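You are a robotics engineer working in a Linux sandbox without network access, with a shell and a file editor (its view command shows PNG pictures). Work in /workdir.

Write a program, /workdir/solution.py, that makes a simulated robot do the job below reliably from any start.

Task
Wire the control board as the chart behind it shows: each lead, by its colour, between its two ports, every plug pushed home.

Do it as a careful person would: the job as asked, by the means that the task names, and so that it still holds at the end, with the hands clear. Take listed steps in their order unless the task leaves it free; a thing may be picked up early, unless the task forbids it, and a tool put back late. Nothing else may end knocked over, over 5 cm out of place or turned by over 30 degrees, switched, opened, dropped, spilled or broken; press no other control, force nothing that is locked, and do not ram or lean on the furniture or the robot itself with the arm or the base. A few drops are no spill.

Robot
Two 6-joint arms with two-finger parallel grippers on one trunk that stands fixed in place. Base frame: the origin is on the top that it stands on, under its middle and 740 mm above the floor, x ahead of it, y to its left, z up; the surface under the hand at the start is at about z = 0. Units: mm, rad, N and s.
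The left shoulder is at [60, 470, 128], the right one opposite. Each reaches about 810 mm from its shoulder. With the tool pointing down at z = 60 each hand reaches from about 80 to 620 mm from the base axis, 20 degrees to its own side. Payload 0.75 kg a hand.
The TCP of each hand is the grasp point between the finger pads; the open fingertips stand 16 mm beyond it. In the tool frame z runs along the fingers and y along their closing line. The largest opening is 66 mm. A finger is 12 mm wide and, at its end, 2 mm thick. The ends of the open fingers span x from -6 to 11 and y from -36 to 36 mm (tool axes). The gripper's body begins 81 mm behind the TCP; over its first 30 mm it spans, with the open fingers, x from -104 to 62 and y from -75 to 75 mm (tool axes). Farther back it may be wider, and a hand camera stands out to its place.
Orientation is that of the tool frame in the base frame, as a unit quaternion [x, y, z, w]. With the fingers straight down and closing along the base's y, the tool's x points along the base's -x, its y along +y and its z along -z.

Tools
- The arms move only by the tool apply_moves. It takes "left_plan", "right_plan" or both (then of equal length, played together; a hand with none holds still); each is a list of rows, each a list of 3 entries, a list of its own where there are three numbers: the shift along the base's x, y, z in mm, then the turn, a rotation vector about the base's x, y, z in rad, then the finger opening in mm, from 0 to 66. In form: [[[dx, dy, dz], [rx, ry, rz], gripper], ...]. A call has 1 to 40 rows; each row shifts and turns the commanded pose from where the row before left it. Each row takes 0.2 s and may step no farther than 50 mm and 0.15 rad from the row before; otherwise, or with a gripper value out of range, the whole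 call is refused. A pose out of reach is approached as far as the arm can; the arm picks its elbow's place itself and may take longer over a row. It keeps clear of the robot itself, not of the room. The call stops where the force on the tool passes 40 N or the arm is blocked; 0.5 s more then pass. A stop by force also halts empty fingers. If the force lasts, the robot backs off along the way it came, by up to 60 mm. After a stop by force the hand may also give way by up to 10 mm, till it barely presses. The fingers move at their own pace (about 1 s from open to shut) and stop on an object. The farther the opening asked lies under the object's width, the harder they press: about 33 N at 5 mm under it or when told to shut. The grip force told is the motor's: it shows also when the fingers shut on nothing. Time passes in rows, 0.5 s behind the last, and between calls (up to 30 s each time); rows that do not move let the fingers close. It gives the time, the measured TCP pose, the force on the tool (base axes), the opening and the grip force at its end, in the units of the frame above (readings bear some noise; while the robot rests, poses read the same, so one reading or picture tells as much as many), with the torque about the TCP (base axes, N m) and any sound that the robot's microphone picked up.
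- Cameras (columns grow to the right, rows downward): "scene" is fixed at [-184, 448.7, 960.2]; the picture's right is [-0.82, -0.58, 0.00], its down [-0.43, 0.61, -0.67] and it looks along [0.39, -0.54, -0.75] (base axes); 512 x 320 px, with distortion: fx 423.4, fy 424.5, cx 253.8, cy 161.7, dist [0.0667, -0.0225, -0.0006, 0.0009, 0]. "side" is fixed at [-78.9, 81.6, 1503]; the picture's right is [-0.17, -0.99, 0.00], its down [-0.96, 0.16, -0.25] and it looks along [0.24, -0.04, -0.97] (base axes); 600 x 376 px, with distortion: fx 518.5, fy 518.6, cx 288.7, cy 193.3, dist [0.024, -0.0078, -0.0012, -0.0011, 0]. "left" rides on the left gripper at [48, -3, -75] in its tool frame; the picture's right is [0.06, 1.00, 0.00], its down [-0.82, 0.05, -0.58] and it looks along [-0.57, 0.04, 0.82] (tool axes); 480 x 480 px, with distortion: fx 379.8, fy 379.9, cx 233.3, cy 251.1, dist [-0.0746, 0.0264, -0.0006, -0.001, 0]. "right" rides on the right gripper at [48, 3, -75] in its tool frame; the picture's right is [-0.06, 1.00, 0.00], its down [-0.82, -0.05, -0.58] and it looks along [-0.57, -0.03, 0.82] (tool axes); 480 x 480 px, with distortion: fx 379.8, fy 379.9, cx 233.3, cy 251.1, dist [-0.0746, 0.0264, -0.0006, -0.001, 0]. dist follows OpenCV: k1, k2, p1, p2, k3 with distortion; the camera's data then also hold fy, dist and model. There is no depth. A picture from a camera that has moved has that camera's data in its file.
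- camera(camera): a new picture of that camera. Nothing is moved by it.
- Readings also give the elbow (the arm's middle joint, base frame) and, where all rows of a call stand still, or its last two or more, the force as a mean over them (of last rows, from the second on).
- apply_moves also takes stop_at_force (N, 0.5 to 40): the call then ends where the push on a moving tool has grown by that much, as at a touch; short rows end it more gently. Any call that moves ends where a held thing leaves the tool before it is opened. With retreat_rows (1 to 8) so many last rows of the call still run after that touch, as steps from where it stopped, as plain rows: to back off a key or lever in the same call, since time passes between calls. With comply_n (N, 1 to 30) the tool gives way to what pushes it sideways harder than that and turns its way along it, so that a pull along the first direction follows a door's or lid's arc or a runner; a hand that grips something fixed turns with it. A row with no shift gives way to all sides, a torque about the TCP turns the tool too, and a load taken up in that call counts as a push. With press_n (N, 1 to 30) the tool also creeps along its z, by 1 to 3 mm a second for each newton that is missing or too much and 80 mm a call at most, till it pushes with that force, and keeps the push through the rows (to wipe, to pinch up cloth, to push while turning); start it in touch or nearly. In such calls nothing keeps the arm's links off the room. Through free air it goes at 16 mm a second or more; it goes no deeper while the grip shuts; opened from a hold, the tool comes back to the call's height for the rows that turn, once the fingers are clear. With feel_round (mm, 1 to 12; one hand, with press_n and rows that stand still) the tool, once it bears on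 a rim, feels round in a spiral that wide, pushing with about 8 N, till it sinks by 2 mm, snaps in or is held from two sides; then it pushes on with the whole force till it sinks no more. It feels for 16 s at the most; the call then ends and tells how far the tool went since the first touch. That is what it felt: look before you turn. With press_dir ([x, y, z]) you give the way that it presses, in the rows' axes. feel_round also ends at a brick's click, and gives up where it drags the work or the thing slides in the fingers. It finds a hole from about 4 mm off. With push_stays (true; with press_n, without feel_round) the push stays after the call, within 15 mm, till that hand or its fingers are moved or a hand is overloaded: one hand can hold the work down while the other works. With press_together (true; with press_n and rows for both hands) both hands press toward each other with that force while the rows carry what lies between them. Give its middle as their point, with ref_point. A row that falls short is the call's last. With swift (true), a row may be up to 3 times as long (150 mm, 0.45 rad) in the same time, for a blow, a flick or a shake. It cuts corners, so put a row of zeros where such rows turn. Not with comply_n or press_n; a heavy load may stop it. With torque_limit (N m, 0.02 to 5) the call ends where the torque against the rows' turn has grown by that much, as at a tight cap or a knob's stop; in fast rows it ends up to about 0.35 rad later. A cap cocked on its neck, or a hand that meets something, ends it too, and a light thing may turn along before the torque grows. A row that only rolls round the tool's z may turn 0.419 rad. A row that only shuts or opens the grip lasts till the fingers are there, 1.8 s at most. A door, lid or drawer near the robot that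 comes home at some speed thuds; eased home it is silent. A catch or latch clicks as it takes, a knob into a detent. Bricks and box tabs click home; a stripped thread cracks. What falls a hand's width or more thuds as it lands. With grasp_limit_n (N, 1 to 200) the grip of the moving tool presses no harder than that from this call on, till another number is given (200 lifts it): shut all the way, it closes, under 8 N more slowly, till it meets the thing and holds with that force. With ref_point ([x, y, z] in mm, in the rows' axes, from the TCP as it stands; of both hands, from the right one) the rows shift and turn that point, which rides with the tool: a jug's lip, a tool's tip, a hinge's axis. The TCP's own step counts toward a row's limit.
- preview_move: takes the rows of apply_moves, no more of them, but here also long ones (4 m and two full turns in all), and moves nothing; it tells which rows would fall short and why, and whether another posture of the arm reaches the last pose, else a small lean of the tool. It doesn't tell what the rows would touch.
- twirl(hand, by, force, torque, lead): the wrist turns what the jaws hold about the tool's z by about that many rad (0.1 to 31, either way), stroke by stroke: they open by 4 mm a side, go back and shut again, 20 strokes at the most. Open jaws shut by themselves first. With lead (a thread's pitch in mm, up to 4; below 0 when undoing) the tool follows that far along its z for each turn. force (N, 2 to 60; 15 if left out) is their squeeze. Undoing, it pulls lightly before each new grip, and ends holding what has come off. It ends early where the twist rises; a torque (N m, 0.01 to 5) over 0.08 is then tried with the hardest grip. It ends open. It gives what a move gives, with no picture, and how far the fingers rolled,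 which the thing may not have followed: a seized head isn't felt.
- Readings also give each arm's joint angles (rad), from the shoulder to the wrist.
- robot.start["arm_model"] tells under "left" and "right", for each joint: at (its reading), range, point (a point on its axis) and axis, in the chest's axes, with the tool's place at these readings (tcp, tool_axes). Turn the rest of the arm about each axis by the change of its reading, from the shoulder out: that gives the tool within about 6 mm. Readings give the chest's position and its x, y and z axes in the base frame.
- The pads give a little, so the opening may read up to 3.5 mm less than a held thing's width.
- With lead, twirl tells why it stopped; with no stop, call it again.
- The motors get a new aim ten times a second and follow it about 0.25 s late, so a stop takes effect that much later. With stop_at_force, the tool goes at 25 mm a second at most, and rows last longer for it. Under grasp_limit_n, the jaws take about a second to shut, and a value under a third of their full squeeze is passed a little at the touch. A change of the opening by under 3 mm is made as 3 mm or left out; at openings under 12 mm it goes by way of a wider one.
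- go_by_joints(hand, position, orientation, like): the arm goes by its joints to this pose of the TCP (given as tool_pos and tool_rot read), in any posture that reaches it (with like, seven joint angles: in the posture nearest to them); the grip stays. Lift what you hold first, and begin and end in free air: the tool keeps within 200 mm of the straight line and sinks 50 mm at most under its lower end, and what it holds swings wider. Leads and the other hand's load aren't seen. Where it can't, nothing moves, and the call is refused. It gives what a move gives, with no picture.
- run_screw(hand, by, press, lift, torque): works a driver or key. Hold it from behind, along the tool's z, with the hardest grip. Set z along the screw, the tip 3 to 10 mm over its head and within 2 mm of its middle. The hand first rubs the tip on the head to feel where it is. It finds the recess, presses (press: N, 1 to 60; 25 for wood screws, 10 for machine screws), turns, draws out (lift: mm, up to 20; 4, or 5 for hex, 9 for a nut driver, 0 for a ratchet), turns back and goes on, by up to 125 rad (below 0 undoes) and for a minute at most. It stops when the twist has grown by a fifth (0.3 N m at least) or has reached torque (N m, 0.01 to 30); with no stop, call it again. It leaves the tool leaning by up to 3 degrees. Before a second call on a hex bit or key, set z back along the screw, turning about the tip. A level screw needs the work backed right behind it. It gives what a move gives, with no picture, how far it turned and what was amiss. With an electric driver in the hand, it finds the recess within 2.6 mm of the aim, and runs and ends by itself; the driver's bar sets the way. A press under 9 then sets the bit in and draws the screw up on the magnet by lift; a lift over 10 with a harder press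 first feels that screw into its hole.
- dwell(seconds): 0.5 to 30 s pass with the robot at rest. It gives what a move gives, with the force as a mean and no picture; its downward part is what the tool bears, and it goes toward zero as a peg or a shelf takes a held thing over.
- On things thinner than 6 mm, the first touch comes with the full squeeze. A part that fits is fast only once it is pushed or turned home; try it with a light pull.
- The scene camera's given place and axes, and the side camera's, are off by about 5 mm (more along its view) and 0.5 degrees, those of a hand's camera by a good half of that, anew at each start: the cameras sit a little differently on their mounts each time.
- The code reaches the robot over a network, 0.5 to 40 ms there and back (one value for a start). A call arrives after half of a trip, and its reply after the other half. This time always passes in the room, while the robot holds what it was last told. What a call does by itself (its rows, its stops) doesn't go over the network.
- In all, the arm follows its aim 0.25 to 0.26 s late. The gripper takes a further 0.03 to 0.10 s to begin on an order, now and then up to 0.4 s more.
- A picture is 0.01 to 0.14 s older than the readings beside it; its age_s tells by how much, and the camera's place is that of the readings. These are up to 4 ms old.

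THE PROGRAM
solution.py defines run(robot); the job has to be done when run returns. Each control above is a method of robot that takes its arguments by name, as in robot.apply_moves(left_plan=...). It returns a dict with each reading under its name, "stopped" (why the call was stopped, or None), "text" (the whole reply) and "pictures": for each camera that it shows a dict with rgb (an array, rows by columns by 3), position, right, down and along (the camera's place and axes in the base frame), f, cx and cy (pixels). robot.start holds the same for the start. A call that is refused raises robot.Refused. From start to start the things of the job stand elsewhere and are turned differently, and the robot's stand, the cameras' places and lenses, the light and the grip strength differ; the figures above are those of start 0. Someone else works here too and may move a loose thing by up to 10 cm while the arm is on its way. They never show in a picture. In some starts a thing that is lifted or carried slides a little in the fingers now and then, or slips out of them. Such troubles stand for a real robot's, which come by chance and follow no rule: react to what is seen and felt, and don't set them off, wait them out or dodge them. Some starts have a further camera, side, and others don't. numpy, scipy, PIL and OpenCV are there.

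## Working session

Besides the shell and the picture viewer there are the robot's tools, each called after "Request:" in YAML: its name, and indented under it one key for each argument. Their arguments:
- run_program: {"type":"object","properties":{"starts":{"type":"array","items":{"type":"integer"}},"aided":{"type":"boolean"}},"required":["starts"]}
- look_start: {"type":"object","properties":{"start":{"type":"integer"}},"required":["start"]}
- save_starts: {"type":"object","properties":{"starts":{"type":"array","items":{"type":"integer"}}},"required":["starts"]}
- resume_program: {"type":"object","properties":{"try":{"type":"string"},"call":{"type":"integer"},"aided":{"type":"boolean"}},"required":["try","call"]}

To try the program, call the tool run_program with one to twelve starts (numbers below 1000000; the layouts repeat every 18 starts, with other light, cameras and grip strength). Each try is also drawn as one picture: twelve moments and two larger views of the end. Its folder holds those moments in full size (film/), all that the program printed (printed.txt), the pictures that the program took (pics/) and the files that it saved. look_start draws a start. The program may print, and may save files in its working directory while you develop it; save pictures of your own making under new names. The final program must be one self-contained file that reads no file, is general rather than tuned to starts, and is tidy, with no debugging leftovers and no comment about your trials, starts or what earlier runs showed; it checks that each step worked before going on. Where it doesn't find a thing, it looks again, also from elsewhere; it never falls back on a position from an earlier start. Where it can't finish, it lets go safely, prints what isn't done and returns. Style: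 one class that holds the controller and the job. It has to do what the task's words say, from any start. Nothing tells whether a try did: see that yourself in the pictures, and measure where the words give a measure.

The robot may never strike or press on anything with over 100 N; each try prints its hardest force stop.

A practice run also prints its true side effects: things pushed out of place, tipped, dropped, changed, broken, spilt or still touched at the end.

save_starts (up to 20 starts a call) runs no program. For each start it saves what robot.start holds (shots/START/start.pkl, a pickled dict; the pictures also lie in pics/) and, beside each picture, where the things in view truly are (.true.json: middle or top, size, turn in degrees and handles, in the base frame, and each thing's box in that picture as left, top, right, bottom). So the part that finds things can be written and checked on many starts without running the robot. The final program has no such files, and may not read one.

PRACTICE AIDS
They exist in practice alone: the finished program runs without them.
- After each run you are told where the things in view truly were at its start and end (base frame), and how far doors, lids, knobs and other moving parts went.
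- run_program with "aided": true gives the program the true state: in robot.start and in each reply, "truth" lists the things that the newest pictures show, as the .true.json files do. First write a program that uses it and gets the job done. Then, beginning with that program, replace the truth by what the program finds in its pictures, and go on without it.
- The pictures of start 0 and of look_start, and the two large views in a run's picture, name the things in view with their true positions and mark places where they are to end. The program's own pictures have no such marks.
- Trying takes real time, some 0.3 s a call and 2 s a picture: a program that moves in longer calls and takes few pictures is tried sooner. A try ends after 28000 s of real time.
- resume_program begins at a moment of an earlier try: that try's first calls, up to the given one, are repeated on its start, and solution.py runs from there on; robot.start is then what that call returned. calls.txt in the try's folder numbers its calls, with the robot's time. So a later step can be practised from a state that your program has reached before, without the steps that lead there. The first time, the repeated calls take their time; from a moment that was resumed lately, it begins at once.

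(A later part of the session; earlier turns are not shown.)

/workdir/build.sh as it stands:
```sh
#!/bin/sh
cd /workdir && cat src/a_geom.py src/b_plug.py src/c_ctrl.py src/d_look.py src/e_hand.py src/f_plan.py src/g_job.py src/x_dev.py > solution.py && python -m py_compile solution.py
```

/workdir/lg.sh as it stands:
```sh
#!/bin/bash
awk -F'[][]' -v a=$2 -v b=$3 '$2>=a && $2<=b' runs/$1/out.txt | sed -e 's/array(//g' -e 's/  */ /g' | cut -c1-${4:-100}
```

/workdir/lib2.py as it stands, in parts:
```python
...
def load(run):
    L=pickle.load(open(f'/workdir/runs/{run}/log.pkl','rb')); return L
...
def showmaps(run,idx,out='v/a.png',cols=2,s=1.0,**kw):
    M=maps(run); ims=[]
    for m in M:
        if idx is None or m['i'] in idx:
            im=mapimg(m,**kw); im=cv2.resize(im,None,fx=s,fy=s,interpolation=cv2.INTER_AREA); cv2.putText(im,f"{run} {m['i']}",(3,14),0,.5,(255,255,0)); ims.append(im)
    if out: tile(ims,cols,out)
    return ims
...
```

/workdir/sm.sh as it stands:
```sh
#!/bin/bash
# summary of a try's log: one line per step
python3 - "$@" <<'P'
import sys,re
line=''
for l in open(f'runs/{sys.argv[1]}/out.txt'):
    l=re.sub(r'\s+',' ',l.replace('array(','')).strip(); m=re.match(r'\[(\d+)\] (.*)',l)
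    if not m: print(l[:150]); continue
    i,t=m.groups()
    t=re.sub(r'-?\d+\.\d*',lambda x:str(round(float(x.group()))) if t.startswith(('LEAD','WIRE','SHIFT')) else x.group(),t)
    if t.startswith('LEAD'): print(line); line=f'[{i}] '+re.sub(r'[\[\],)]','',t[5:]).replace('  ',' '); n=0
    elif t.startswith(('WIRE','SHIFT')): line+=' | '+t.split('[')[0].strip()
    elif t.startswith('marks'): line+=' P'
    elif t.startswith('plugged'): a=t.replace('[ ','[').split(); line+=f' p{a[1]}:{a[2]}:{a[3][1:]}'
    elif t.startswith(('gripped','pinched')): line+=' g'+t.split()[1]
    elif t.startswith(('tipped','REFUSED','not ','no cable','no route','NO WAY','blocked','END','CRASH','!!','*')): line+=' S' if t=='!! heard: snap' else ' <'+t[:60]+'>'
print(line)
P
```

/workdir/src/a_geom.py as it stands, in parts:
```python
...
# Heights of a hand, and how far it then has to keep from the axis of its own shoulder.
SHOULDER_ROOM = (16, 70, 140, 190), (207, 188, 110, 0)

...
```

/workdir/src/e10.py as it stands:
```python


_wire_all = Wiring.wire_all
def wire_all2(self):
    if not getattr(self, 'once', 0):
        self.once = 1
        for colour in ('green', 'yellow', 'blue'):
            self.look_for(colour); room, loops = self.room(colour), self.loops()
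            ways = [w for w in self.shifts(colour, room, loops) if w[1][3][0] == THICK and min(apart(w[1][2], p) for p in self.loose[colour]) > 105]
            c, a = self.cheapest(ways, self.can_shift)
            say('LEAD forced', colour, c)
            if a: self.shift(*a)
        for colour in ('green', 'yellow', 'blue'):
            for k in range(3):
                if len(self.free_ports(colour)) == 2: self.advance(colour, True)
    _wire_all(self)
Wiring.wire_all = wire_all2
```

```bash
cd /workdir && cat src/f_plan.py; cat runs/019_start25/out.txt | head -40 | cut -c1-220
```

```text
    # ------------------------------------------------------------------------ taking stock

    def free_ports(self, colour):
        return [port for port in self.chart[colour] if port not in self.plugged]

    def take_stock(self):
        """Reads the leads and their loose plugs off the map."""
        field = self.bench & self.strip(450, 500)
        self.likes = {colour: (likeness(self.tone, colour) * field).astype(np.float32) for colour in LEADS}
        self.likes["white"] *= ~widened(self.likes["blue"] > 0.5, 2.5)
        for colour, ports in self.chart.items():
            ends, self.loose[colour] = [self.socket(port) for port in ports if port in self.plugged], []
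            for plug in spot_plugs(self.likes[colour], LEADS[colour][0]) if len(ends) < 2 else []:
                if not ends or (len(ends) == 1 and 50 < apart(plug, ends[0]) < CABLE + 2 * BODY + 25):
                    ends.append(plug)
                    self.loose[colour].append(plug)

    def extent(self, colour):
        """The cells of the map that a lead with a loose plug covers, and those next to them."""
        labels = cv2.connectedComponents(np.uint8(widened(self.likes[colour] > 0.4, 10)))[1]
        own = [labels[around(body_middle(plug), 3)].max() for plug in self.loose[colour]]
        return widened(np.isin(labels, own) & (labels > 0), 10)

    def look_for(self, colour):
        """Looks where a lead should be, and ever farther round that, till all its loose plugs are found."""
        near = self.extent(colour) & ~self.stale
        for wanted in (near, widened(near | self.extent(colour) | self.stale, 110), self.strip(400, 480)):
            self.survey(wanted)
            self.take_stock()
            if len(self.loose[colour]) == len(self.free_ports(colour)):
                break

    def loops(self):
        """The cells of the map that the wired leads hang over or enclose."""
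        cells = np.zeros(self.bench.shape, np.float32)
        for colour, ports in self.chart.items():
            if not self.free_ports(colour):
                left, right = (PORTS[port][0] for port in ports)
                radius, depth = max((left - right) / 2 + 10, 48), 168 - 0.37 * (left - right)
                ends = map_pixels(apply(self.board(), [(x, (left + right) / 2, 0) for x in (0, radius - depth)]))
                cv2.line(cells, *np.int32(ends).tolist(), 1.0, int(2 * radius))
        return cells

    def other_leads(self, colour):
        """The cells of the map that are taken by all but this lead."""
        cells = np.max([like for each, like in self.likes.items() if each != colour], 0) > 0.45
        cells &= ~widened(self.likes[colour] > 0.5, 1.5)
        for each, plugs in self.loose.items():
            for plug in plugs:
                nose = apply(plug, (nose_length(each) / 2, 0, 0))
                cells = cells & ~around(nose, 10) if each == colour else cells | around(nose, 6)
        return cells

    def room(self, colour):
        """How far each cell of the map is from all that is in the way of this lead."""
        return room_from(self.other_leads(colour) | ~(self.bench & self.strip(450, 500)))

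    def cable(self, colour, plug, length):
        """Points along a lying plug and so much of its cable, one to each STEP."""
        return np.array([*apply(plug, grid(np.arange(-STEP, -BODY, -STEP), [0], [0])),
                         *(T[:3, 3] for T in follow_cable(self.likes[colour], plug, length))])

    def covered(self, colour, points, others):
        """Which of these points of a lead have one of the others lying over them."""
        above = np.max([read_map(self.likes[each], points) for each in others] + [np.zeros(len(points))], 0) > 0.5
        return above & (read_map(self.likes[colour], points) < 0.4)

    def caught(self, colour, plug):
        """How far behind a plug's front its cable last runs under a wired lead; 0 if it doesn't."""
        points = self.cable(colour, plug, 140)
        middles = (points[1:] + points[:-1]) / 2
        wired = [each for each in self.chart if not self.free_ports(each)]
        under = self.covered(colour, points[1:], wired) | self.covered(colour, middles, wired)
        return STEP * (2 + np.flatnonzero(under).max()) if under.any() else 0

    def urgency(self, colour):
        """Lowest for the lead to go on with: one half wired, else one that lies on top and near the board."""
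        if len(self.free_ports(colour)) == 1 or not self.loose[colour]:
            return 0
        points = np.vstack([self.cable(colour, plug, CABLE / 2) for plug in self.loose[colour]])
        covered = self.covered(colour, points, [each for each in self.chart if each != colour and self.free_ports(each)])
        return 40 * min(covered.sum(), 3) - np.mean(apply(inverse(self.board()), points)[:, 0])

    # ------------------------------------------------------------------------ planning

    def clear_of_board(self, target, width):
        """Whether fingers that open round a thing of this width stay off the modules and the plugs in them."""
        hand = inverse(self.board()) @ target
        flare = apply(hand, grid((-16, 20), np.array([-1, 1]) * (width / 2 + 29.5), [-32]))
        x, y, _ = apply(hand, grid((-8, 4, 16), np.linspace(-1, 1, 7) * (width / 2 + 18), [-12])).T
        return (np.all((flare[:, 0] < -1) | (np.abs(flare[:, 1]) > BOARD_END))
                and not any(np.any((x > -BODY - BOOT) & (np.abs(y - PORTS[port][0]) < 9)) for port in self.plugged))

    def on_bench(self, point):
        return read_map(self.bench.view(np.uint8), point + grid((-12, 12), (-12, 12), [0])).all()

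    def cornered(self, point):
        """By how much a place is too near a shoulder for the hands to work there."""
        return max(200 - min(np.linalg.norm(self.arm[hand]["point"][0][:2] - point[:2]) for hand in HANDS), 0)

    def may_lie(self, T):
        """Whether a place is on the open bench before the board."""
        x, y, _ = apply(inverse(self.board()), T[:3, 3])
        return x < -50 and abs(y) < BOARD_END + 40 and T[0, 3] > 70 and self.on_bench(T[:3, 3]) and self.cornered(T[:3, 3]) < 25

    def can_turn(self, hand, start, end, turn):
        """Whether the arm reaches two poses, and its wrist can turn from one to the other by about so much."""
        first = self.reaches(hand, start)
        last = None if first is None else self.reaches(hand, end)
        if last is None or min(first[2], last[2]) < 0.75:
            return False
        return abs((last[5] - last[0] - first[5] + first[0]) * (1 if hand == "left" else -1) - turn) < np.pi

    def feasible(self, hand, poses):
        """Whether the arm can come down to the first of these poses, go through them all and rise again."""
        poses = [raised(poses[0], 50), *poses, raised(poses[-1], 50)]
        q = self.reaches(hand, poses[0])
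        return q is not None and self.route(hand, poses[1:], poses[0], q, 60) is not None

    def other_end(self, colour, plug):
        """The pose of a lead's other plug, and its port if it is plugged in."""
        for port in self.chart[colour]:
            if port in self.plugged:
                return self.socket(port), port
        others = [other for other in self.loose[colour] if other is not plug]
        return others[0] if others else bent(plug, 0, CABLE + BODY), None

    def turn_home(self, plug, other, port, taken):
        """The turn that points a plug at its port without winding up the cable; taken is the other plug's port."""
        way = wrap(bearing(other[:3, 3], plug[:3, 3]) - self.state[3])
        if taken is not None:
            way = wrap(way - np.pi) + (np.pi if port < taken else -np.pi)
        return -way - wrap(heading(plug) - self.state[3] - way)

    def carriers(self, colour, plug, port, turn):
        """The hands that can take a lying plug and bring it to a port, each with the least slew that it needs."""
        grip, found = usual_grip(colour), []
        for hand in HANDS:
            if self.reaches(hand, self.socket(port) @ grip) is None:
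                continue
            for slew in np.array([0, 12, 24]) * np.sign(turn) * DEG:
                target = slewed(plug, slew) @ grip
                if (self.clear_of_board(target, girth(colour)[0])
                        and self.can_turn(hand, target, self.socket(port) @ grip, turn - slew)):
                    found.append((hand, slew))
                    break
        return found

    def awkwardness(self, colour, plug, other, taken, ports, room, loops, weight=1):
        """What speaks against leaving a loose plug in a place; weight is that of its lying badly for the hands."""
        body = apply(plug, [(0, 0, 0), MIDDLE, (-BODY, 0, 0)])
        cost = 1.5 * max(30 - read_map(room, body).min(), 0) + 100 * read_map(loops, body).max() + 2.5 * self.cornered(body[1])
        turns = {port: self.turn_home(plug, other, port, taken) for port in ports}
        slews = [abs(slew) for port in ports for _, slew in self.carriers(colour, plug, port, turns[port])]
        return cost + 12 * min(map(abs, turns.values())) + weight * min(slews + [50 * DEG]) / DEG + 60 * (not self.may_lie(plug))

    def repeats(self, colour, kind, T, within):
        """How often this kind of thing was tried with a lead at about this place."""
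        return sum(each == kind and apart(T, before) < within for each, before in self.tried[colour])

    def hindrance(self, colour, room, target, width, kind):
        """What speaks against a grip: too little room for the fingers, and that it was tried before."""
        clearance = finger_room(room, target, width)
        again = (60 if kind == "shift" else 120) * self.repeats(colour, kind, target, 12)
        return np.inf if clearance < 2.5 else 40 * max(6 - clearance, 0) + again

    def wirings(self, colour, room, loops):
        """Ways to bring a loose plug to a port, as costs and the arguments of wire()."""
        grip, free = usual_grip(colour), self.free_ports(colour)
        for plug, port in itertools.product(self.loose[colour], free):
            other, taken = self.other_end(colour, plug)
            turn = self.turn_home(plug, other, port, taken)
            hands = self.carriers(colour, plug, port, turn)
            start = np.r_[plug[:2, 3], CARRY]
            end = self.socket(port, nose_length(colour) + 35, CARRY - PORT_Z)[:3, 3]
            aside = apply(inverse(self.board()), start)[1]
            tugs = [apply(self.board(), (x, np.clip(aside + y, -340, 340), CARRY))
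                    for x in (-200, -290) for y in (-150, -75, 0, 75, 150)] if taken is None else []
            for stops in [[]] + [[tug] for tug in tugs if self.on_bench(tug)] if hands else []:
                points = np.array([start, *stops, end])
                cost = 0.04 * np.linalg.norm(np.diff(points, axis=0), axis=1).sum()
                if taken is None:
                    dragged, tangle = trail([*points, self.socket(port, 40)[:3, 3]], body_middle(other), loops)
                    tail = hanging(self.socket(port), dragged, 0.87)
                    crossed = np.sin(bearing(other[:3, 3], start) - self.state[3]) * (1 if port == free[1] else -1)
                    cost += tangle + 120 * max(crossed, 0)
                    cost += self.awkwardness(colour, tail, self.socket(port), port, [sum(free) - port], room, loops)
                else:
                    tail = other
                    cost += 60 * read_map(loops, start)[0] + 400 * (self.caught(colour, plug) > 0) + 12 * abs(turn)
                for hand, slew in hands:
                    stations = [flat(*start, heading(plug) + slew)]
                    stations += [T for stop in stops for T in glide(stations[0], stop, 0)]
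                    stations += glide(stations[-1], end, turn - slew)
                    stretch = np.linalg.norm(self.arm[hand]["point"][0][:2] - points[[0, -1], :2], axis=1) @ (0.02, 0.05)
                    extra = self.hindrance(colour, room, slewed(plug, slew) @ grip, girth(colour)[0], hand)
                    yield cost + stretch + extra + abs(slew) / DEG, (colour, hand, plug, slew, port, stations, tail)

    def holds_on(self, colour, plug, room, loops):
        """Ways to take hold of a loose plug or of the cable behind it.

        Gives, by its distance from the plug's front, each hold's pose and size and its grips as cost, pose and hand.
        """
        holds = [(BODY / 2, plug @ pose(shift=MIDDLE), girth(colour))]
        holds += [(BODY + STEP * (k + 1), T, (THICK, THICK))
                  for k, T in enumerate(follow_cable(self.likes[colour], plug, 132)) if k >= 5 and k % 3 == 2]
        found, caught = [], self.caught(colour, plug)
        for back, hold, size in holds:
            grips = []
            for flip, tilt in grid((0, np.pi), (0, 20, -20)):
                grip = flat(0, 0, 0, flip) @ grip_on(size, 5, LEAN, tilt * DEG)
                cost = self.hindrance(colour, room, hold @ grip, size[0], "shift") + abs(tilt) + flip
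                cost += 0.4 * back + 1.5 * max(back - 110, 0) + 100 * read_map(loops, hold[:3, 3])[0] + 300 * (back < caught)
                if cost < np.inf and self.clear_of_board(hold @ grip, size[0]):
                    grips += [(cost, grip, hand) for hand in HANDS if self.reaches(hand, hold @ grip) is not None]
            if grips and read_map(self.likes[colour], hold[:3, 3])[0] > 0.4:
                found.append((back, hold, size, grips))
        return sorted(found, key=lambda each: min(grip[0] for grip in each[3]))[:5]

    def shifts(self, colour, room, loops):
        """Ways to lay a loose plug in a better place, by its body or its cable, as costs and the arguments of shift()."""
        for plug in self.loose[colour]:
            other, taken = self.other_end(colour, plug)
            for back, hold, size, grips in self.holds_on(colour, plug, room, loops):
                for cost, place in places_round(other, CABLE + BODY - back, taken is not None):
                    place = flat(*place[:2, 3], hold[2, 3], heading(place))
                    goal = place @ inverse(hold) @ plug
                    goal = goal if taken is None else hanging(other, goal[:3, 3], 0.95)
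                    change = np.linalg.norm(gap(plug, goal) * [1, 1, 1, 70, 70, 70])
                    if change < 25 or not self.may_lie(place) or not self.may_lie(goal):
                        continue
                    cost += 0.05 * change + 60 * read_map(loops, place[:3, 3])[0] + 40 * self.repeats(colour, "goal", goal, 20)
                    cost += self.awkwardness(colour, goal, other, taken, self.free_ports(colour), room, loops, 4 if back < BODY else 1.5)
                    if taken is None:
                        dragged, tangle = trail([plug[:3, 3], goal[:3, 3]], body_middle(other), loops)
                        cost += tangle + 2.5 * self.cornered(dragged) + 4 * max(back - 80, 0)
                    stations = [raised(hold, LIFT)]
                    stations += glide(stations[0], raised(place, LIFT)[:3, 3], wrap(heading(place) - heading(hold)))
                    for extra, grip, hand in grips:
                        yield cost + extra, (colour, hand, hold, size, grip, stations, goal)

    def can_wire(self, colour, hand, plug, slew, port, stations, _):
        path = [slewed(plug, slew), *stations, self.socket(port, 40), self.socket(port)]
        return self.feasible(hand, [T @ usual_grip(colour) for T in path])

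    def can_shift(self, _, hand, hold, size, grip, stations, __):
        place = raised(stations[-1], -LIFT)
        return (self.clear_of_board(place @ grip, size[0])
                and self.can_turn(hand, hold @ grip, place @ grip, wrap(heading(place) - heading(hold)))
                and self.feasible(hand, [T @ grip for T in [hold, *stations, place]]))

    def cheapest(self, ways, possible):
        """The cheapest of the ways that the arms can go, as its cost and arguments."""
        ways = sorted((way for way in ways if way[0] < np.inf), key=lambda way: way[0])
        return next((way for way in ways if possible(*way[1])), (np.inf, None))
[37] chart 120 {0: 'red', 1: 'red', 2: 'blue', 3: 'white', 4: 'blue', 5: 'white'}
[40] chart -120 {0: 'red', 1: 'red', 2: 'blue', 3: 'white', 4: 'blue', 5: 'white', 6: 'orange', 7: 'yellow', 8: 'orange', 9: 'yellow', 10: 'green', 11: 'green'}
[49]       !! left OOR: row 32 (row 32: the arm would meet the robot's body; short by 7.0 mm and 0.052 rad)
[62] CRASH Traceback (most recent call last):
  File "solution.py", line 1894, in run
    w = Wiring(tap); w.run(); say('END t', w.reply['t'], 'snaps', w.snaps, sorted(w.plugged))
                     ~~~~~^^
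  File "solution.py", line 1843, in run
    self.wire_all()
    ~~~~~~~~~~~~~^^
  File "solution.py", line 1908, in wire_all2
    self.look_for(colour); room, loops = self.room(colour), self.loops()
    ~~~~~~~~~~~~~^^^^^^^^
  File "solution.py", line 1490, in look_for
    near = self.extent(colour) & ~self.stale
           ~~~~~~~~~~~^^^^^^^^
  File "solution.py", line 1484, in extent
    labels = cv2.connectedComponents(np.uint8(widened(self.likes[colour] > 0.4, 10)))[1]
                                                      ~~~~~~~~~~^^^^^^^^
KeyError: 'green'
```

```bash
cd /workdir && cat lib2.py | head -60; cat > t_oor.py <<'E'
import pickle,sys,numpy as np
np.set_printoptions(suppress=True,precision=2,linewidth=200)
log=pickle.load(open(f'runs/{sys.argv[1]}/log.pkl','rb'))
for i in range(int(sys.argv[2]),int(sys.argv[3])):
    n,kw,r=log[i]
    if n=='camera': print(i,'cam',kw); continue
    h=list(kw)[0].split('_')[0]
    print(i,h,len(list(kw.values())[0]),np.array(r[h+'_tool_pos']),np.array(r[h+'_joint angles']),np.array(r[h+'_elbow']),r['stopped'])
E
python t_oor.py 019_start25 44 56; grep -h "OOR" runs/01[5-9]*/out.txt | cut -c1-160 | tail -20
```

```text
import pickle,cv2,numpy as np,sys
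from lib import tile,zoom
np.set_printoptions(suppress=True,linewidth=220,precision=2)
G={'say':lambda *a:None,'note':lambda **k:None,'dump':lambda w:None}
exec(''.join(open('/workdir/src/'+f).read() for f in ('a_geom.py','b_plug.py','c_ctrl.py','d_look.py','e_hand.py','f_plan.py','g_job.py')),G); globals().update(G)
def find_wood(rgb):
    """The logarithm of the bench's colour in a picture."""
    colours = np.log(rgb[::4, ::4].reshape(-1, 3) + 4.0)
    red, blue = colours[:, 0] - colours[:, 1], colours[:, 2] - colours[:, 1]
    wooden = (np.abs(red - 0.22) < 0.2) & (np.abs(blue + 0.46) < 0.22) & (colours[:, 1] > 4.0)
    return np.median(colours[wooden], 0) if wooden.sum() > 100 else np.log(WOOD)


def degs(z): return np.r_[z[:3], np.degrees(z[3:])]
def load(run):
    L=pickle.load(open(f'/workdir/runs/{run}/log.pkl','rb')); return L
def dec(p): return dict(p,rgb=cv2.imdecode(p['rgb'],1))
def viewat(L,i):
    name,kw,r=L[i]; h=kw['camera']; v=dec(r['pictures'][h]); v['hand']=h
    j=i
    while h+'_gripper_width' not in L[j][2]: j-=1
    v['rd']=L[j][2]; v['opening']=v['rd'][h+'_gripper_width']; v['truth']=r.get('truth')
    g=cv2.GaussianBlur(v['rgb'].astype(np.float32),(0,0),.7); v['root']=np.sqrt(g); v['log']=np.log(g+12); v['tone']=(np.log(g+4)-find_wood(v['rgb'])).astype(np.float32)
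    return v
def mount0(st,h): return inverse(pose(Rotation.from_quat(st[h+'_tool_rot']).as_matrix(),st[h+'_tool_pos']))@camera_pose(st['pictures'][h])
def overlay(v,T,col,s=4,found=None,half=90):
    o=outline(v,T,LEADS[col][0],2.0); c=np.clip(o[:,3:5].mean(0).astype(int),half,480-half); x0,y0=c-half
    im=zoom(v['rgb'],s,(x0,y0,x0+2*half,y0+2*half))
    for p in o[:,3:5]: cv2.circle(im,tuple(np.int32((p-[x0,y0]+.5)*s)),1,(0,255,255),-1)
    if found is not None:
        for p in found[:,3:5]: cv2.circle(im,tuple(np.int32((p-[x0,y0]+.5)*s)),2,(255,0,255),1)
    return im
def mapimg(m,x0=-340,x1=60,y0=-470,y1=430):
    B=flat(*m['state'][:4]); xs=np.arange(x1,x0,-1.); ys=np.arange(y1,y0,-1.)
    P=apply(B,np.stack([*np.meshgrid(xs,ys,indexing='ij'),np.zeros((len(xs),len(ys)))],-1))
    px=np.stack([P[...,1]-MAP_Y[0],P[...,0]-MAP_X[0]],-1)
    im=np.clip(np.exp(m['tone'].astype(np.float32))*np.array(WOOD),0,255); im[~np.isfinite(m['slant'])]=0
    return sample(im,px).astype(np.uint8)
def noted(L,i):
    v=viewat(L,i); n=L[i][2].get('note',{}); v.update(n); v['free']=free_of_fingers(v,n['mount'],v['opening']); return v
def show(run,idx,out='v/a.png',cols=4,s=2,half=110,rois=True):
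    L=load(run); ims=[]
    for i in idx:
        v=noted(L,i)
        if 'plug' in v and rois: im=overlay(v,v['plug'],v['col'],s,find_outline(v,v['plug'],v['col'],2),half)
        else: im=cv2.resize(v['rgb'],(2*half*s,)*2,interpolation=cv2.INTER_AREA)
        cv2.putText(im,f"{i} {v.get('stage','')}",(3,14),0,.5,(255,255,0)); ims.append(im)
    tile(ims,cols,out)
import gzip
def maps(run):
    M=pickle.load(gzip.open(f'/workdir/runs/{run}/maps.pkl.gz'))
    for m in M: m['tone']=m['tone'].astype(np.float32)/40; m['slant']=np.where(m['seen'],.5,np.inf)
    return M
def showmaps(run,idx,out='v/a.png',cols=2,s=1.0,**kw):
    M=maps(run); ims=[]
    for m in M:
        if idx is None or m['i'] in idx:
            im=mapimg(m,**kw); im=cv2.resize(im,None,fx=s,fy=s,interpolation=cv2.INTER_AREA); cv2.putText(im,f"{run} {m['i']}",(3,14),0,.5,(255,255,0)); ims.append(im)
    if out: tile(ims,cols,out)
    return ims
44 left 16 [214.4  93.4 239.2] [1.03 0.26 0.   1.23 0.32 1.81 1.13] [129.9 353.9 402.2] None
45 cam {'camera': 'left'}
46 left 12 [278.4 299.7 248.1] [ 0.51 -0.1   0.    1.67  0.23  1.86  0.58] [ 85. 456. 433.] None
47 cam {'camera': 'left'}
48 left 7 [323.2 392.6 242.7] [ 0.24 -0.28  0.    1.82  0.07  1.6   0.27] [ 35.1 476.1 432.9] None
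49 left 33 [101.2 470.  196.2] [-0.79 -1.07  0.    2.42  0.16  1.94 -2.19] [-105.2  302.8  324. ] None
50 left 13 [197.2 418.8 181.9] [ 0.11 -0.65  0.    2.31  0.18  1.6  -2.22] [-72.8 484.  403.1] None
51 cam {'camera': 'left'}
52 left 26 [324.4 396.  239.4] [ 0.23 -0.27  0.    1.82  0.05  1.6   0.27] [ 37.1 475.1 433. ] None
53 right 8 [ 295.2 -390.4  242.5] [ 0.24 -0.17  0.    1.75  0.11  1.87  0.26] [  67.  -468.1  434.1] None
54 cam {'camera': 'right'}
55 right 28 [ 143.8 -214.3  220.2] [ 1.24 -0.28  0.    1.9   0.02  1.55 -1.13] [  52.  -494.2  433. ] None
[470]       !! right OOR: row 16 (row 16: the arm would meet the robot's body; short by 8.0 mm and 0.0 rad)
[476]       !! right OOR: row 2 (row 2: the arm would meet the robot's body; short by 5.0 mm and 0.0 rad)
[484]       !! right OOR: row 1 (row 1: the arm would meet the robot's body; short by 9.0 mm and 0.017 rad)
[488]       !! right OOR: row 19 (row 19: the arm would meet the robot's body; short by 5.0 mm and 0.0 rad)
[491]       !! right OOR: row 17 (row 17: the arm would meet the robot's body; short by 9.0 mm and 0.0 rad)
[732]       !! right OOR: row 4 (row 4: the arm would meet the robot's body; short by 9.0 mm and 0.0 rad)
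[739]       !! right OOR: row 1 (row 1: the arm would meet the robot's body; short by 6.0 mm and 0.0 rad)
[763]       !! right OOR: row 2 (row 2: the arm would meet the robot's body; short by 6.0 mm and 0.0 rad)
[818]       !! right OOR: row 1 (row 1: the arm would meet the robot's body; short by 7.0 mm and 0.017 rad)
[49]       !! left OOR: row 32 (row 32: the arm would meet the robot's body; short by 7.0 mm and 0.052 rad)
```

```bash
cd /workdir && sed -i 's/SHOULDER_ROOM = (16, 70, 140, 190), (207, 188, 110, 0)/SHOULDER_ROOM = (16, 70, 140, 240), (207, 188, 110, 0)/' src/a_geom.py && sed -i 's/        self.once = 1/        self.once = 1; self.take_stock()/' src/e10.py && ./build.sh && cat src/e10.py >> solution.py && python -m py_compile solution.py
```

```text
(no output)
```

Request:
run_program:
  starts: [41,25,26,29]
  aided: true

```text
start 41: the program ran to its end; ended at 1683 s after 967 calls; force stops 0; side effects: none; picture: runs/020_start41/film.png
truly, at the start (base frame, mm): red lead middle [242.0, 37.0, 3.0]; red plug middle [239.0, 168.0, 6.0], turned 1.0 degrees; red plug middle [246.0, -94.0, 6.0], turned -179.0 degrees; blue lead middle [122.0, -15.0, 3.0]; blue plug middle [164.0, 110.0, 7.0], turned -19.0 degrees; blue plug middle [79.0, -141.0, 7.0], turned 161.0 degrees; white lead middle [294.0, 56.0, 3.0]; white plug middle [285.0, 186.0, 6.0], turned 4.0 degrees; white plug middle [304.0, -74.0, 6.0], turned -176.0 degrees; orange lead middle [323.0, -319.0, 4.0]; orange plug middle [339.0, -188.0, 6.0], turned -3.0 degrees; orange plug middle [324.0, -449.0, 6.0], turned 177.0 degrees; yellow lead middle [288.0, -431.0, 3.0]; yellow plug middle [329.0, -305.0, 7.0], turned -18.0 degrees; yellow plug middle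 [246.0, -557.0, 7.0], turned 162.0 degrees; green lead middle [202.0, -339.0, 3.0]
truly, at the end (base frame, mm): red lead middle [284.0, 100.0, 16.0]; red plug middle [356.0, 142.0, 24.0], turned -89.0 degrees; red plug middle [356.0, 83.0, 24.0], turned -89.0 degrees; blue lead middle [288.0, -25.0, 16.0]; blue plug middle [357.0, 41.0, 24.0], turned -90.0 degrees; blue plug middle [358.0, -77.0, 24.0], turned -90.0 degrees; white lead middle [286.0, -76.0, 17.0]; white plug middle [356.0, -18.0, 24.0], turned -90.0 degrees; white plug middle [355.0, -119.0, 24.0], turned -90.0 degrees; orange lead middle [284.0, -216.0, 21.0]; orange plug middle [356.0, -161.0, 24.0], turned -91.0 degrees; orange plug middle [355.0, -262.0, 25.0], turned -91.0 degrees; yellow lead middle [287.0, -255.0, 26.0]; yellow plug middle [357.0, -203.0, 25.0], turned 90.0 degrees; yellow plug middle [358.0, -321.0, 24.0], turned 89.0 degrees; green lead middle [284.0, -381.0, 24.0]
All leads are wired.

start 25: the program ran to its end; ended at 4761 s after 2132 calls; force stops 1, the hardest at 40 N; side effects: none; picture: runs/020_start25/film.png
truly, at the start (base frame, mm): red lead middle [227.0, 176.0, 3.0]; red plug middle [230.0, 307.0, 6.0], turned -2.0 degrees; red plug middle [223.0, 46.0, 6.0], turned 178.0 degrees; blue lead middle [154.0, 34.0, 3.0]; blue plug middle [165.0, 166.0, 7.0], turned -5.0 degrees; blue plug middle [142.0, -98.0, 7.0], turned 175.0 degrees; white lead middle [290.0, 132.0, 3.0]; white plug middle [301.0, 262.0, 6.0], turned -5.0 degrees; white plug middle [278.0, 2.0, 6.0], turned 175.0 degrees; orange lead middle [316.0, -274.0, 3.0]; orange plug middle [305.0, -144.0, 6.0], turned 5.0 degrees; orange plug middle [327.0, -404.0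, 6.0], turned -175.0 degrees; yellow lead middle [172.0, -143.0, 3.0]; yellow plug middle [172.0, -10.0, 7.0], turned 0.0 degrees; yellow plug middle [172.0, -275.0, 7.0], turned -180.0 degrees; green lead middle [242.0, -230.0, 3.0]
truly, at the end (base frame, mm): red lead middle [284.0, 201.0, 17.0]; red plug middle [356.0, 242.0, 24.0], turned -90.0 degrees; red plug middle [356.0, 183.0, 24.0], turned -90.0 degrees; blue lead middle [289.0, 74.0, 16.0]; blue plug middle [358.0, 141.0, 24.0], turned -90.0 degrees; blue plug middle [357.0, 23.0, 24.0], turned -90.0 degrees; white lead middle [288.0, 22.0, 18.0]; white plug middle [356.0, 82.0, 24.0], turned -90.0 degrees; white plug middle [356.0, -19.0, 24.0], turned -90.0 degrees; orange lead middle [247.0, -82.0, 12.0]; orange plug middle [355.0, -61.0, 23.0], turned -91.0 degrees; orange plug middle [246.0, -164.0, 9.0], turned -153.0 degrees; yellow lead middle [288.0, -169.0, 17.0]; yellow plug middle [358.0, -103.0, 24.0], turned -90.0 degrees; yellow plug middle [358.0, -221.0, 24.0], turned -90.0 degrees; green lead middle [281.0, -291.0, 18.0]
Not done: leads not wired or not home: orange

start 26: the program ran to its end; ended at 1298 s after 769 calls; force stops 0; side effects: none; picture: runs/020_start26/film.png
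truly, at the start (base frame, mm): red lead middle [290.0, 134.0, 3.0]; red plug middle [287.0, 265.0, 6.0], turned 1.0 degrees; red plug middle [293.0, 4.0, 6.0], turned -179.0 degrees; blue lead middle [174.0, 92.0, 3.0]; blue plug middle [197.0, 222.0, 7.0], turned -10.0 degrees; blue plug middle [150.0, -39.0, 7.0], turned 170.0 degrees; white lead middle [361.0, 187.0, 3.0]; white plug middle [366.0, 317.0, 6.0], turned -2.0 degrees; white plug middle [355.0, 56.0, 6.0], turned 178.0 degrees; orange lead middle [336.0, -160.0, 4.0]; orange plug middle [354.0, -32.0, 6.0], turned -7.0 degrees; orange plug middle [334.0, -286.0, 7.0], turned -172.0 degrees; yellow lead middle [183.0, -199.0, 3.0]; yellow plug middle [237.0, -77.0, 7.0], turned -24.0 degrees; yellow plug middle [129.0, -320.0, 7.0], turned 156.0 degrees; green lead middle [308.0, -249.0, 4.0]
truly, at the end (base frame, mm): red lead middle [334.0, 200.0, 15.0]; red plug middle [406.0, 242.0, 24.0], turned -90.0 degrees; red plug middle [406.0, 182.0, 23.0], turned -88.0 degrees; blue lead middle [338.0, 89.0, 19.0]; blue plug middle [408.0, 141.0, 24.0], turned 90.0 degrees; blue plug middle [407.0, 23.0, 24.0], turned 90.0 degrees; white lead middle [335.0, 24.0, 19.0]; white plug middle [405.0, 82.0, 24.0], turned -90.0 degrees; white plug middle [406.0, -19.0, 24.0], turned -90.0 degrees; orange lead middle [336.0, -122.0, 17.0]; orange plug middle [405.0, -62.0, 24.0], turned -87.0 degrees; orange plug middle [406.0, -162.0, 24.0], turned -90.0 degrees; yellow lead middle [338.0, -169.0, 16.0]; yellow plug middle [407.0, -103.0, 24.0], turned -90.0 degrees; yellow plug middle [407.0, -221.0, 24.0], turned -90.0 degrees; green lead middle [332.0, -297.0, 17.0]
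All leads are wired.

start 29: the program ran to its end; ended at 2018 s after 1259 calls; force stops 0; side effects: none; picture: runs/020_start29/film.png
truly, at the start (base frame, mm): red lead middle [309.0, 215.0, 3.0]; red plug middle [338.0, 342.0, 6.0], turned -13.0 degrees; red plug middle [281.0, 87.0, 6.0], turned 167.0 degrees; blue lead middle [185.0, 112.0, 3.0]; blue plug middle [178.0, 244.0, 7.0], turned 3.0 degrees; blue plug middle [192.0, -21.0, 7.0], turned -177.0 degrees; white lead middle [371.0, 195.0, 3.0]; white plug middle [374.0, 325.0, 6.0], turned -1.0 degrees; white plug middle [368.0, 64.0, 6.0], turned 179.0 degrees; orange lead middle [351.0, -194.0, 3.0]; orange plug middle [336.0, -64.0, 6.0], turned 7.0 degrees; orange plug middle [367.0, -324.0, 6.0], turned -173.0 degrees; yellow lead middle [227.0, -98.0, 3.0]; yellow plug middle [242.0, 34.0, 7.0], turned -7.0 degrees; yellow plug middle [211.0, -230.0, 7.0], turned 173.0 degrees; green lead middle [245.0, -179.0, 3.0]
truly, at the end (base frame, mm): red lead middle [334.0, 258.0, 17.0]; red plug middle [406.0, 292.0, 24.0], turned -90.0 degrees; red plug middle [405.0, 232.0, 23.0], turned -90.0 degrees; blue lead middle [338.0, 125.0, 17.0]; blue plug middle [407.0, 191.0, 24.0], turned -90.0 degrees; blue plug middle [407.0, 73.0, 24.0], turned -90.0 degrees; white lead middle [289.0, 50.0, 16.0]; white plug middle [405.0, 31.0, 24.0], turned -91.0 degrees; white plug middle [215.0, 126.0, 10.0], turned -166.0 degrees; orange lead middle [343.0, -78.0, 13.0]; orange plug middle [406.0, -11.0, 24.0], turned -89.0 degrees; orange plug middle [406.0, -112.0, 24.0], turned -90.0 degrees; yellow lead middle [339.0, -117.0, 12.0]; yellow plug middle [407.0, -53.0, 24.0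], turned -91.0 degrees; yellow plug middle [407.0, -171.0, 24.0], turned -91.0 degrees; green lead middle [331.0, -240.0, 17.0]
Not done: leads not wired or not home: white
```

```bash
cd /workdir && cat > sm2.sh <<'E'
#!/bin/bash
./sm.sh $1 | sed -e 's/\( p[0-9]*:[0-9.]*:[-0-9.]*\)\{8,\}/ CHECK/' | cut -c1-${2:-200}
E
chmod +x sm2.sh; for s in 41 26 29; do echo == $s; ./sm2.sh 020_start$s; done
```

```text
== 41

[62] forced green 234 g2.4
[80] forced yellow 208 g2.4
[102] forced blue 308 g0.0 <blocked [-0.8 -0.3 3.8] [-4.7, 16.1, 12.1]> g0.0
[129] green -146 -327 -71 -131 -49 61 t 275 | SHIFT 57 right 16 277 g14.9
[147] green -153 92 97 -163 -198 -89 t 316 | WIRE 41 right 11 0 g14.9 P S p11:0.98:0.9
[182] yellow -52 -170 67 -132 -451 -107 t 364 | WIRE 100 right 9 0 g11.9 <no route>
[200] yellow -130 -449 -107 -53 -169 67 t 392 | WIRE 160 right 9 0 g11.9 <no route>
[218] yellow -130 -448 -107 -52 -169 67 t 420 | WIRE 280 right 9 0 g11.9 <no route>
[238] blue -200 262 67 -298 -14 -113 t 466 | SHIFT 42 left 16 inf g14.9
[255] blue -315 -37 -143 -170 206 79 t 510 | WIRE 116 left 2 0 g14.9 P P S p2:1.0:0.2
[306] blue -259 62 -149 t 588 | SHIFT 69 left 5 inf g2.2
[326] blue -146 4 -89 t 635 | WIRE 54 right 4 0 g14.9 P S p4:1.0:0.4
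[364] green -195 -109 121 t 696 | WIRE 52 right 10 0 g14.9 P S p10:0.88:0.4
[401] orange -24 -40 73  -44 -323 -89 t 746 | SHIFT 64 right 5 428 g2.2
[419] orange -177 71 103  -81 -200 -71 t 784 | WIRE 84 right 6 0 g11.3 P S p6:1.0:0.6
[453] orange -64 -207 -65 t 830 | WIRE 200 right 8 0 g11.3 P P S p8:0.53:0.6
[500] white -85 344 91 -67 49 -89 t 888 | SHIFT 86 left 16 561 g14.9
[519] white -73 324 91 -63 31 -89 t 935 | WIRE 161 right 5 24 <not takeable False>
[527] white -74 324 91 -65 32 -89 t 962 | SHIFT 90 left 16 267 g14.9
[544] white -64 288 61 -57 14 -59 t 1007 | WIRE 135 right 5 0 g14.9 P S p5:0.83:0.1
[578] white -100 227 73 t 1055 | SHIFT 487 left 5 inf g2.4
[598] white -161 195 85 t 1093 | WIRE 60 left 3 0 g14.9 P S p3:0.97:0.3
[635] yellow -123 -411 -95  -75 -127 73 t 1148 | WIRE 437 right 9 0 <!! right OOR: row 1 (row 1: the arm would meet the robot's b> <blocked [0.7 0.1 4.5] [0.4, 0.5, 3.5]>
[646] yellow -126 -414 -95  -74 -128 73 t 1174 | WIRE 513 right 7 0 g11.9 <no route> <tipped -55> <!! right OOR: row 1 (row 1: the arm would meet the robot's b> <!! right OOR: row 2 (row 2: the arm wo
[664] yellow -142 -405 -101  -73 -124 79 t 1206 | SHIFT 410 right 5 599 g1.9
[681] yellow -72 -380 -59  -80 -113 67 t 1242 <NO WAY>
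[686] red -132 322 91 -111 38 -83 t 1256 | WIRE 134 left 0 0 g11.3 P S p0:0.9:0.9
[719] red -132 70 -89 t 1305 | WIRE 61 left 1 0 g11.3 P S p1:0.91:0.7
[754] yellow -73 -380 -59 -82 -117 67 t 1349 | SHIFT 111 right 5 410 g1.9
[770] yellow -64 -362 -47 -83 -109 61 t 1382 | SHIFT 91 right 16 404 g14.9
[784] yellow -86 -358 -53 -92 -114 55 t 1408 | SHIFT 132 right 16 404 g14.9
[800] yellow -86 -365 -53 -103 -111 61 t 1439 <NO WAY>
[804] yellow -85 -360 -47 -106 -113 61 t 1446 | SHIFT 110 right 5 406 g2.2
[826] yellow -117 -75 85 -77 -344 -59 t 1494 | WIRE 361 right 9 0 g14.9 P S p9:1.0:0.4
[861] yellow -124 23 85 t 1544 | WIRE 49 right 7 0 g15.1 P P P S CHECK <END t 1649.8 snaps 12 [0, 1, 2, 3, 4, 5, 6, 7, 8, 9, 10, 11]>
== 26

[68] forced green 420 g2.8
[88] forced yellow inf
[93] forced blue 206 g0.0 g2.8
[119] green -108 -374 -89 -94 -78 91 t 262 | WIRE 43 right 11 0 g12.0 <no route>
[138] green -95 -82 91 -114 -374 -95 t 294 | WIRE 163 right 11 0 <not takeable True>
[142] green -95 -80 91 -114 -375 -95 t 309 | SHIFT 26 right 16 222 g12.0 <no route>
[161] yellow -177 -29 61 -296 -287 -119 t 354 | WIRE 92 right 7 0 g15.0 P S p7:1.0:0.5
[201] blue -212 296 78 -249 7 -96 t 412 | WIRE 63 left 2 0 g12.0 <no route>
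[215] blue -211 296 78 -249 6 -96 t 434 | WIRE 183 left 2 0 g12.0 <tipped 55>
[228] blue -218 298 90 -233 12 -90 t 461 | WIRE 69 left 4 0 g15.0 P S p4:1.0:0.1
[261] blue -222 225 126 t 512 | WIRE 87 left 2 -24 g15.2 P S p2:1.0:0.2
[299] yellow -250 -189 -138 t 570 | SHIFT 48 right 16 inf g15.2
[315] yellow -178 -221 -96 t 602 | WIRE 51 right 9 0 g15.0 P p9:1.0:-6.1 S p9:1.0:0.5
[373] white -54 375 84 -63 83 -96 t 681 | SHIFT 93 left 16 439 g15.2
[390] white -83 353 102 -65 66 -96 t 725 | SHIFT 95 left 16 448 g15.0
[408] white -73 319 66 -55 32 -60 t 763 | WIRE 148 left 3 0 g15.0 P S p3:1.0:0.1
[445] white -15 43 12 t 818 | SHIFT 77 left 5 inf g3.0
[464] white -143 -61 -90 t 860 | WIRE 60 right 5 0 g15.0 P S p5:0.8:0.2
[504] orange -61 20 72 -88 -263 -90 t 927 | WIRE 197 right 8 0 g11.6 P S p8:0.47:1.6
[534] orange -48 -32 18 t 969 | WIRE 40 right 6 0 g11.6 P S p6:1.0:0.5
[570] green -107 -318 -90 -117 -27 90 t 1012 | WIRE 83 right 11 0 g15.0 P S p11:0.06:-12.1 p11:0.95:0.4
[606] green -99 -129 31 t 1058 | SHIFT 60 right 5 inf g3.2
[624] green -174 -96 103 t 1089 | WIRE 55 right 10 0 g15.0 P S p10:0.92:-0.1
[659] red -132 320 85 -122 226 -71 t 1135 | WIRE 71 left 0 0 g11.6 P S p0:0.95:1.1
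[692] red -181 94 -113 t 1184 | WIRE 62 left 1 0 g11.6 P S CHECK <END t 1263.8 snaps 12 [0, 1, 2, 3, 4, 5, 6, 7, 8, 9, 10, 11]>
== 29

[73] forced green 298 g0.0 g1.9 <!! row 3 (right hand): the held thing left the tool;>
[91] forced yellow inf
[94] forced blue inf
[99] green -210 -331 -107 -138 -48 73 t 245 | WIRE 48 right 11 0 g14.8 P P S p11:1.0:0.9
[144] yellow -207 -254 -95 -176 32 79 t 300 | WIRE 55 right 9 0 g14.9 P P S p9:1.0:0.4
[192] blue -243 248 91 -231 -49 -89 t 364 | WIRE 64 left 2 0 g14.8 P S p2:1.0:0.2
[226] blue -231 22 -131 t 410 | WIRE 70 left 4 0 g14.9 P S p4:1.0:0.1
[267] yellow -183 -3 103 t 469 | WIRE 63 right 7 0 g14.9 P S p7:1.0:0.2
[302] green -165 -99 97 t 513 | WIRE 55 right 10 0 g14.8 P S p10:0.87:0.1
[338] white -43 332 85 -143 459 31 t 567 | WIRE 74 left 5 0 g14.8 P S p5:0.95:-0.2
[376] white -22 -41 7 t 619 | SHIFT 88 left 5 inf g2.8
[396] white -60 133 25 t 663 | SHIFT 244 left 5 499 g0.0 g0.0
[418] white -94 160 49 t 700 | SHIFT 103 left 5 inf g1.3
[434] white -143 189 85 t 732 <NO WAY>
[439] orange -53 -350 -89 -85 -65 97 t 744 | WIRE 462 right 8 0 g11.4 P S p8:0.45:1.3
[476] orange -41 -3 43 t 810 | WIRE 49 right 6 0 g11.4 P p6:1.0:-4.9 p6:0.94:-0.6 S p6:0.98:0.5
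[548] red -78 339 73 -195 73 -125 t 896 | WIRE 50 left 0 0 g11.3 P S p0:0.96:0.7
[578] red -178 78 -113 t 935 | SHIFT 89 left 5 inf g2.6
[594] red -171 118 -107 t 967 | WIRE 187 left 1 0 <not takeable False>
[598] red -171 119 -107 t 981 | SHIFT 76 left 5 inf g1.6
[616] red -178 121 -107 t 1014 | WIRE 177 left 1 0 g11.4 P S p1:0.94:0.4
[649] white -74 176 49 t 1056 | WIRE 214 left 3 0 <not takeable False>
[653] white -72 178 49 t 1069 | SHIFT 143 left 5 324 g0.6 g0.5
[675] white -83 185 55 t 1109 | WIRE 256 left 3 0 g10.8 <no route>
[691] white -91 186 61 t 1133 | WIRE 167 left 3 0 g10.9 <no route>
[707] white -87 188 55 t 1154 | SHIFT 111 left 5 286 g1.7
[723] white -145 184 85 t 1188 | WIRE 53 left 3 0 g10.9 <no route>
[739] white -152 180 85 t 1208 | WIRE 173 left 3 0 g10.9 <no route>
[755] white -156 175 85 t 1230 | WIRE 173 left 3 0 g10.8 <no route> CHECK
[806] white -159 170 85 t 1298 | WIRE 174 left 3 0 g10.9 <no route>
[822] white -161 168 85 t 1320 | SHIFT 83 left 16 294 g10.9 <no route>
[840] white -175 169 97 t 1352 | WIRE 56 left 3 0 g10.9 <tipped 55>
[855] white -187 160 103 t 1376 | WIRE 58 left 3 0 g16.2 g10.9 <tipped 55>
[873] white -201 150 109 t 1408 | WIRE 72 left 3 -12 g10.9 <no route>
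[889] white -196 148 103 t 1431 | WIRE 178 left 3 0 g11.0 <tipped 55>
[903] white -204 143 109 t 1457 | SHIFT 98 left 5 312 g1.8
[919] white -188 160 103 t 1485 | WIRE 178 left 3 0 g16.7 g17.0
[937] white -186 163 103 t 1510 | SHIFT 112 left 5 418 g1.9
[955] white -107 192 67 t 1544 | WIRE 49 left 3 0 g10.9 <no route>
[971] white -116 190 73 t 1564 | WIRE 170 left 3 0 g10.9 <no route>
[987] white -115 180 67 t 1585 | WIRE 169 left 3 0 g10.9 <no route> CHECK
[1038] white -117 187 67 t 1651 | SHIFT 123 left 16 409 g10.8 <no route>
[1056] white -138 183 79 t 1682 | WIRE 172 left 3 0 g10.9 <no route>
[1072] white -141 179 79 t 1702 | SHIFT 123 left 16 412 g10.8 <no route>
[1090] white -157 179 91 t 1736 <NO WAY>
[1092] white -158 181 91 t 1742 | SHIFT 123 left 16 415 g10.9 <no route>
[1109] white -175 169 97 t 1773 | WIRE 176 left 3 0 g10.9 <no route>
[1124] white -177 168 97 t 1794 | WIRE 297 left 3 0 g10.9 <no route>
[1140] white -178 168 97 t 1821 <NO WAY>
[1142] white -178 166 97 t 1824 | SHIFT 145 left 5 657 g1.8
[1160] white -187 163 103 t 1857 | SHIFT 148 left 5 418 g1.0 g1.3
[1179] white -208 144 115 t 1888 | SHIFT 145 right 5 325 g1.0 g1.4
[1201] white -218 130 121 t 1930 | WIRE 87 left 3 -24 g10.9 <no route> CHECK <END t 1992.7 snaps 11 [0, 1, 2, 4, 5, 6, 7, 8, 9, 10, 11]>
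```

```bash
cd /workdir && ./sm2.sh 020_start25 150 | head -70
```

```text
[66] forced green inf
[70] forced yellow inf
[75] forced blue inf
[80] green -107 -334 -84 -147 -44 96 t 215 | WIRE 42 right 11 0 g14.7 P S p11:1.0:0.1
[114] yellow -196 -245 -90 -196 40 84 t 258 | WIRE 52 right 9 0 g14.7 P S p9:1.0:0.4
[149] blue -230 -72 -102 -201 219 78 t 306 | SHIFT 40 left 16 inf g14.7
[166] blue -234 -94 -102 -172 196 72 t 352 | WIRE 63 left 2 0 g14.7 P P P S p2:1.0:0.3
[229] blue -238 32 -132 t 432 | WIRE 71 left 4 0 g15.0 P P S p4:1.0:0.3
[279] yellow -209 -22 108 t 498 | WIRE 60 right 7 0 g14.7 P S p7:1.0:0.2
[314] green -142 -86 96 t 545 | WIRE 51 right 10 0 g14.7 P S p10:0.9:0.3
[345] orange -42 -380 -90 -65 -91 90 t 584 | WIRE 433 right 8 0 g11.4 P p8:0.49:-2.6 S p8:0.37:1.4 p8:0.32:1.6 p8:0.45:1.8
[446] orange t 786 <NO WAY>
[472] orange -48 -97 162 t 870 <NO WAY>
[508] orange t 963 <NO WAY>
[538] orange -118 -155 174 t 1068 <NO WAY>
[543] white -67 321 84 -95 26 -96 t 1084 | WIRE 63 left 5 0 g14.7 P P S p5:0.95:0.3
[597] white -130 223 78 t 1157 | SHIFT 61 right 5 inf g2.1
[618] white -118 216 78 t 1201 | SHIFT 211 left 5 452 g2.4
[637] white -150 201 96 t 1240 | SHIFT 74 right 5 inf g2.7
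[656] white -132 220 90 t 1283 <NO WAY>
[661] red -138 362 84 -158 76 -96 t 1295 | WIRE 48 left 0 0 g11.4 P S p0:0.94:0.8
[691] red -171 91 -102 t 1333 | WIRE 57 left 1 0 g11.4 P S p1:0.9:0.9
[757] orange t 1464 <NO WAY>
[781] orange t 1542 <NO WAY>
[811] orange -54 -93 156 t 1633 <NO WAY>
[847] orange -45 -88 138 t 1723 <NO WAY>
[852] white -135 218 96 t 1737 | SHIFT 377 left 5 inf g0.0 g2.7
[874] white -155 216 102 t 1773 | WIRE 470 left 3 -12 g15.0 P P S p3:1.0:0.1
[975] orange t 2006 <NO WAY>
[995] orange -102 -171 -54 t 2056 | SHIFT 556 right 5 inf <no cable 10.179434>
[1028] orange -47 -90 150 t 2161 <NO WAY>
[1065] orange t 2254 <NO WAY> CHECK
[1171] orange -46 -86 150 t 2491 <NO WAY>
[1210] orange -49 -88 156 t 2598 <NO WAY>
[1248] orange t 2703 <NO WAY>
[1275] orange t 2788 <NO WAY>
[1334] orange t 2973 <NO WAY>
[1362] orange t 3055 <NO WAY>
[1386] orange t 3118 <NO WAY>
[1415] orange t 3206 <NO WAY>
[1472] orange t 3391 <NO WAY>
[1500] orange t 3480 <NO WAY>
[1527] orange t 3556 <NO WAY>
[1558] orange t 3641 <NO WAY> CHECK
[1657] orange t 3875 <NO WAY>
[1679] orange -101 -165 -54 t 3938 | SHIFT 590 right 13 inf <no cable 8.427432>
[1722] orange t 4056 <NO WAY>
[1751] orange t 4137 <NO WAY>
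[1806] orange t 4296 <NO WAY>
[1836] orange -126 -144 156 t 4397 | SHIFT 165 right 5 inf g1.5 <!! heard: pop>
[1850] orange -54 -78 -48 t 4428 | SHIFT 70 right 5 inf g2.7
[1864] orange -139 24 48 t 4460 | WIRE 48 right 6 0 g11.4 P p6:1.0:-2.9 S CHECK <!! row 3 (left hand): FORCE at 40 N ;> p4:1.0:0.3 p5:0.8:0. p5:0.79:0
```

```bash
cd /workdir && python -c "
from lib2 import *
showmaps('020_start25',[345,446,472,538,995,1836],x0=-260,x1=30,y0=-430,y1=130,cols=2,s=1.4)
"; ./lg.sh 020_start25 345 450 150
```

```text
[345] LEAD orange [[ -42.1, -379.9, -89.6]), [-64.9, -91. , 90.4])] t 584.4
[345] WIRE 433 right 8 0 [ -42.1 -379.9 -121.7 67.3]
[347] lying 1.0 [ 0.1 -1. 2.5] [-4.5 0.4]
[349] lying 1.0 [ 1.6 -2.9 1.7] [-1.1 -0.3]
[352] lying 0.76 [ 1.7 -2. -0.5] [-1.2 -0.5]
[353] gripped 11.4 [ 0.2 -0. 0.2 -0. -0.1 -0. ] 0
[355] held 0.96 [ 0.4 -0.1 0. 0. 0.1 -0.3]
[358] held 0.62 [-0. -0.1 -0. -0. -0. -0.3]
[361] marks 7
[362] crept 0 [-3.3 -0.3 -0.4]
[363] crept 0 [-1.1 0.8 -0.4]
[364] crept 0 [-0.7 0.8 -0. ]
[365] crept 0 [-0.3 -0.5 -0.5]
[366] push 4 [1.5 0.5 0.4] [-0.8, 5.3, -2.5]
[367] push 8 [ 1.9 -0.4 0.3] [-4.3, 6.4, -4.7]
[368] push 12 [ 2.8 -0.4 0.7] [-8.5, 7.6, -6.0]
[369] push 16 [ 3.7 -0.1 0.8] [-11.2, 7.0, -7.2]
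[370] push 20 [ 5.2 -0.3 2.2] [-15.1, 6.5, -5.1]
[371] push 24 [ 5.2 -0.3 2.2] [-21.2, 4.3, -4.6]
[372] push 28 [ 6.6 -0.2 3.2] [-22.8, 6.4, -4.9]
[377] plugged 8 0.49 [-2.6 0.2 0. 0. 0.4 0.7]
[383] push 4 [ 5.6 0.3 -0.3] [-8.8, -2.4, 7.2]
[384] push 8 [ 5.6 0.3 -0.3] [-13.8, -2.5, 2.8]
[385] push 12 [ 6.3 -0.4 -0.2] [-15.1, -1.7, 1.6]
[386] !! heard: snap
[386] push 16 [ 9.7 -0.2 -0.4] [-10.6, 3.0, -3.5]
[391] plugged 8 0.37 [ 1.4 -0. 0. 0.1 0.4 0.7]
[393] plugged 8 0.32 [ 1.6 -0.1 0. -0. 0.1 -0.2]
[395] plugged 8 0.45 [ 1.8 -0. 0.1 -0.1 0.7 0.8]
[446] LEAD orange [] t 786.3
[446] NO WAY
```

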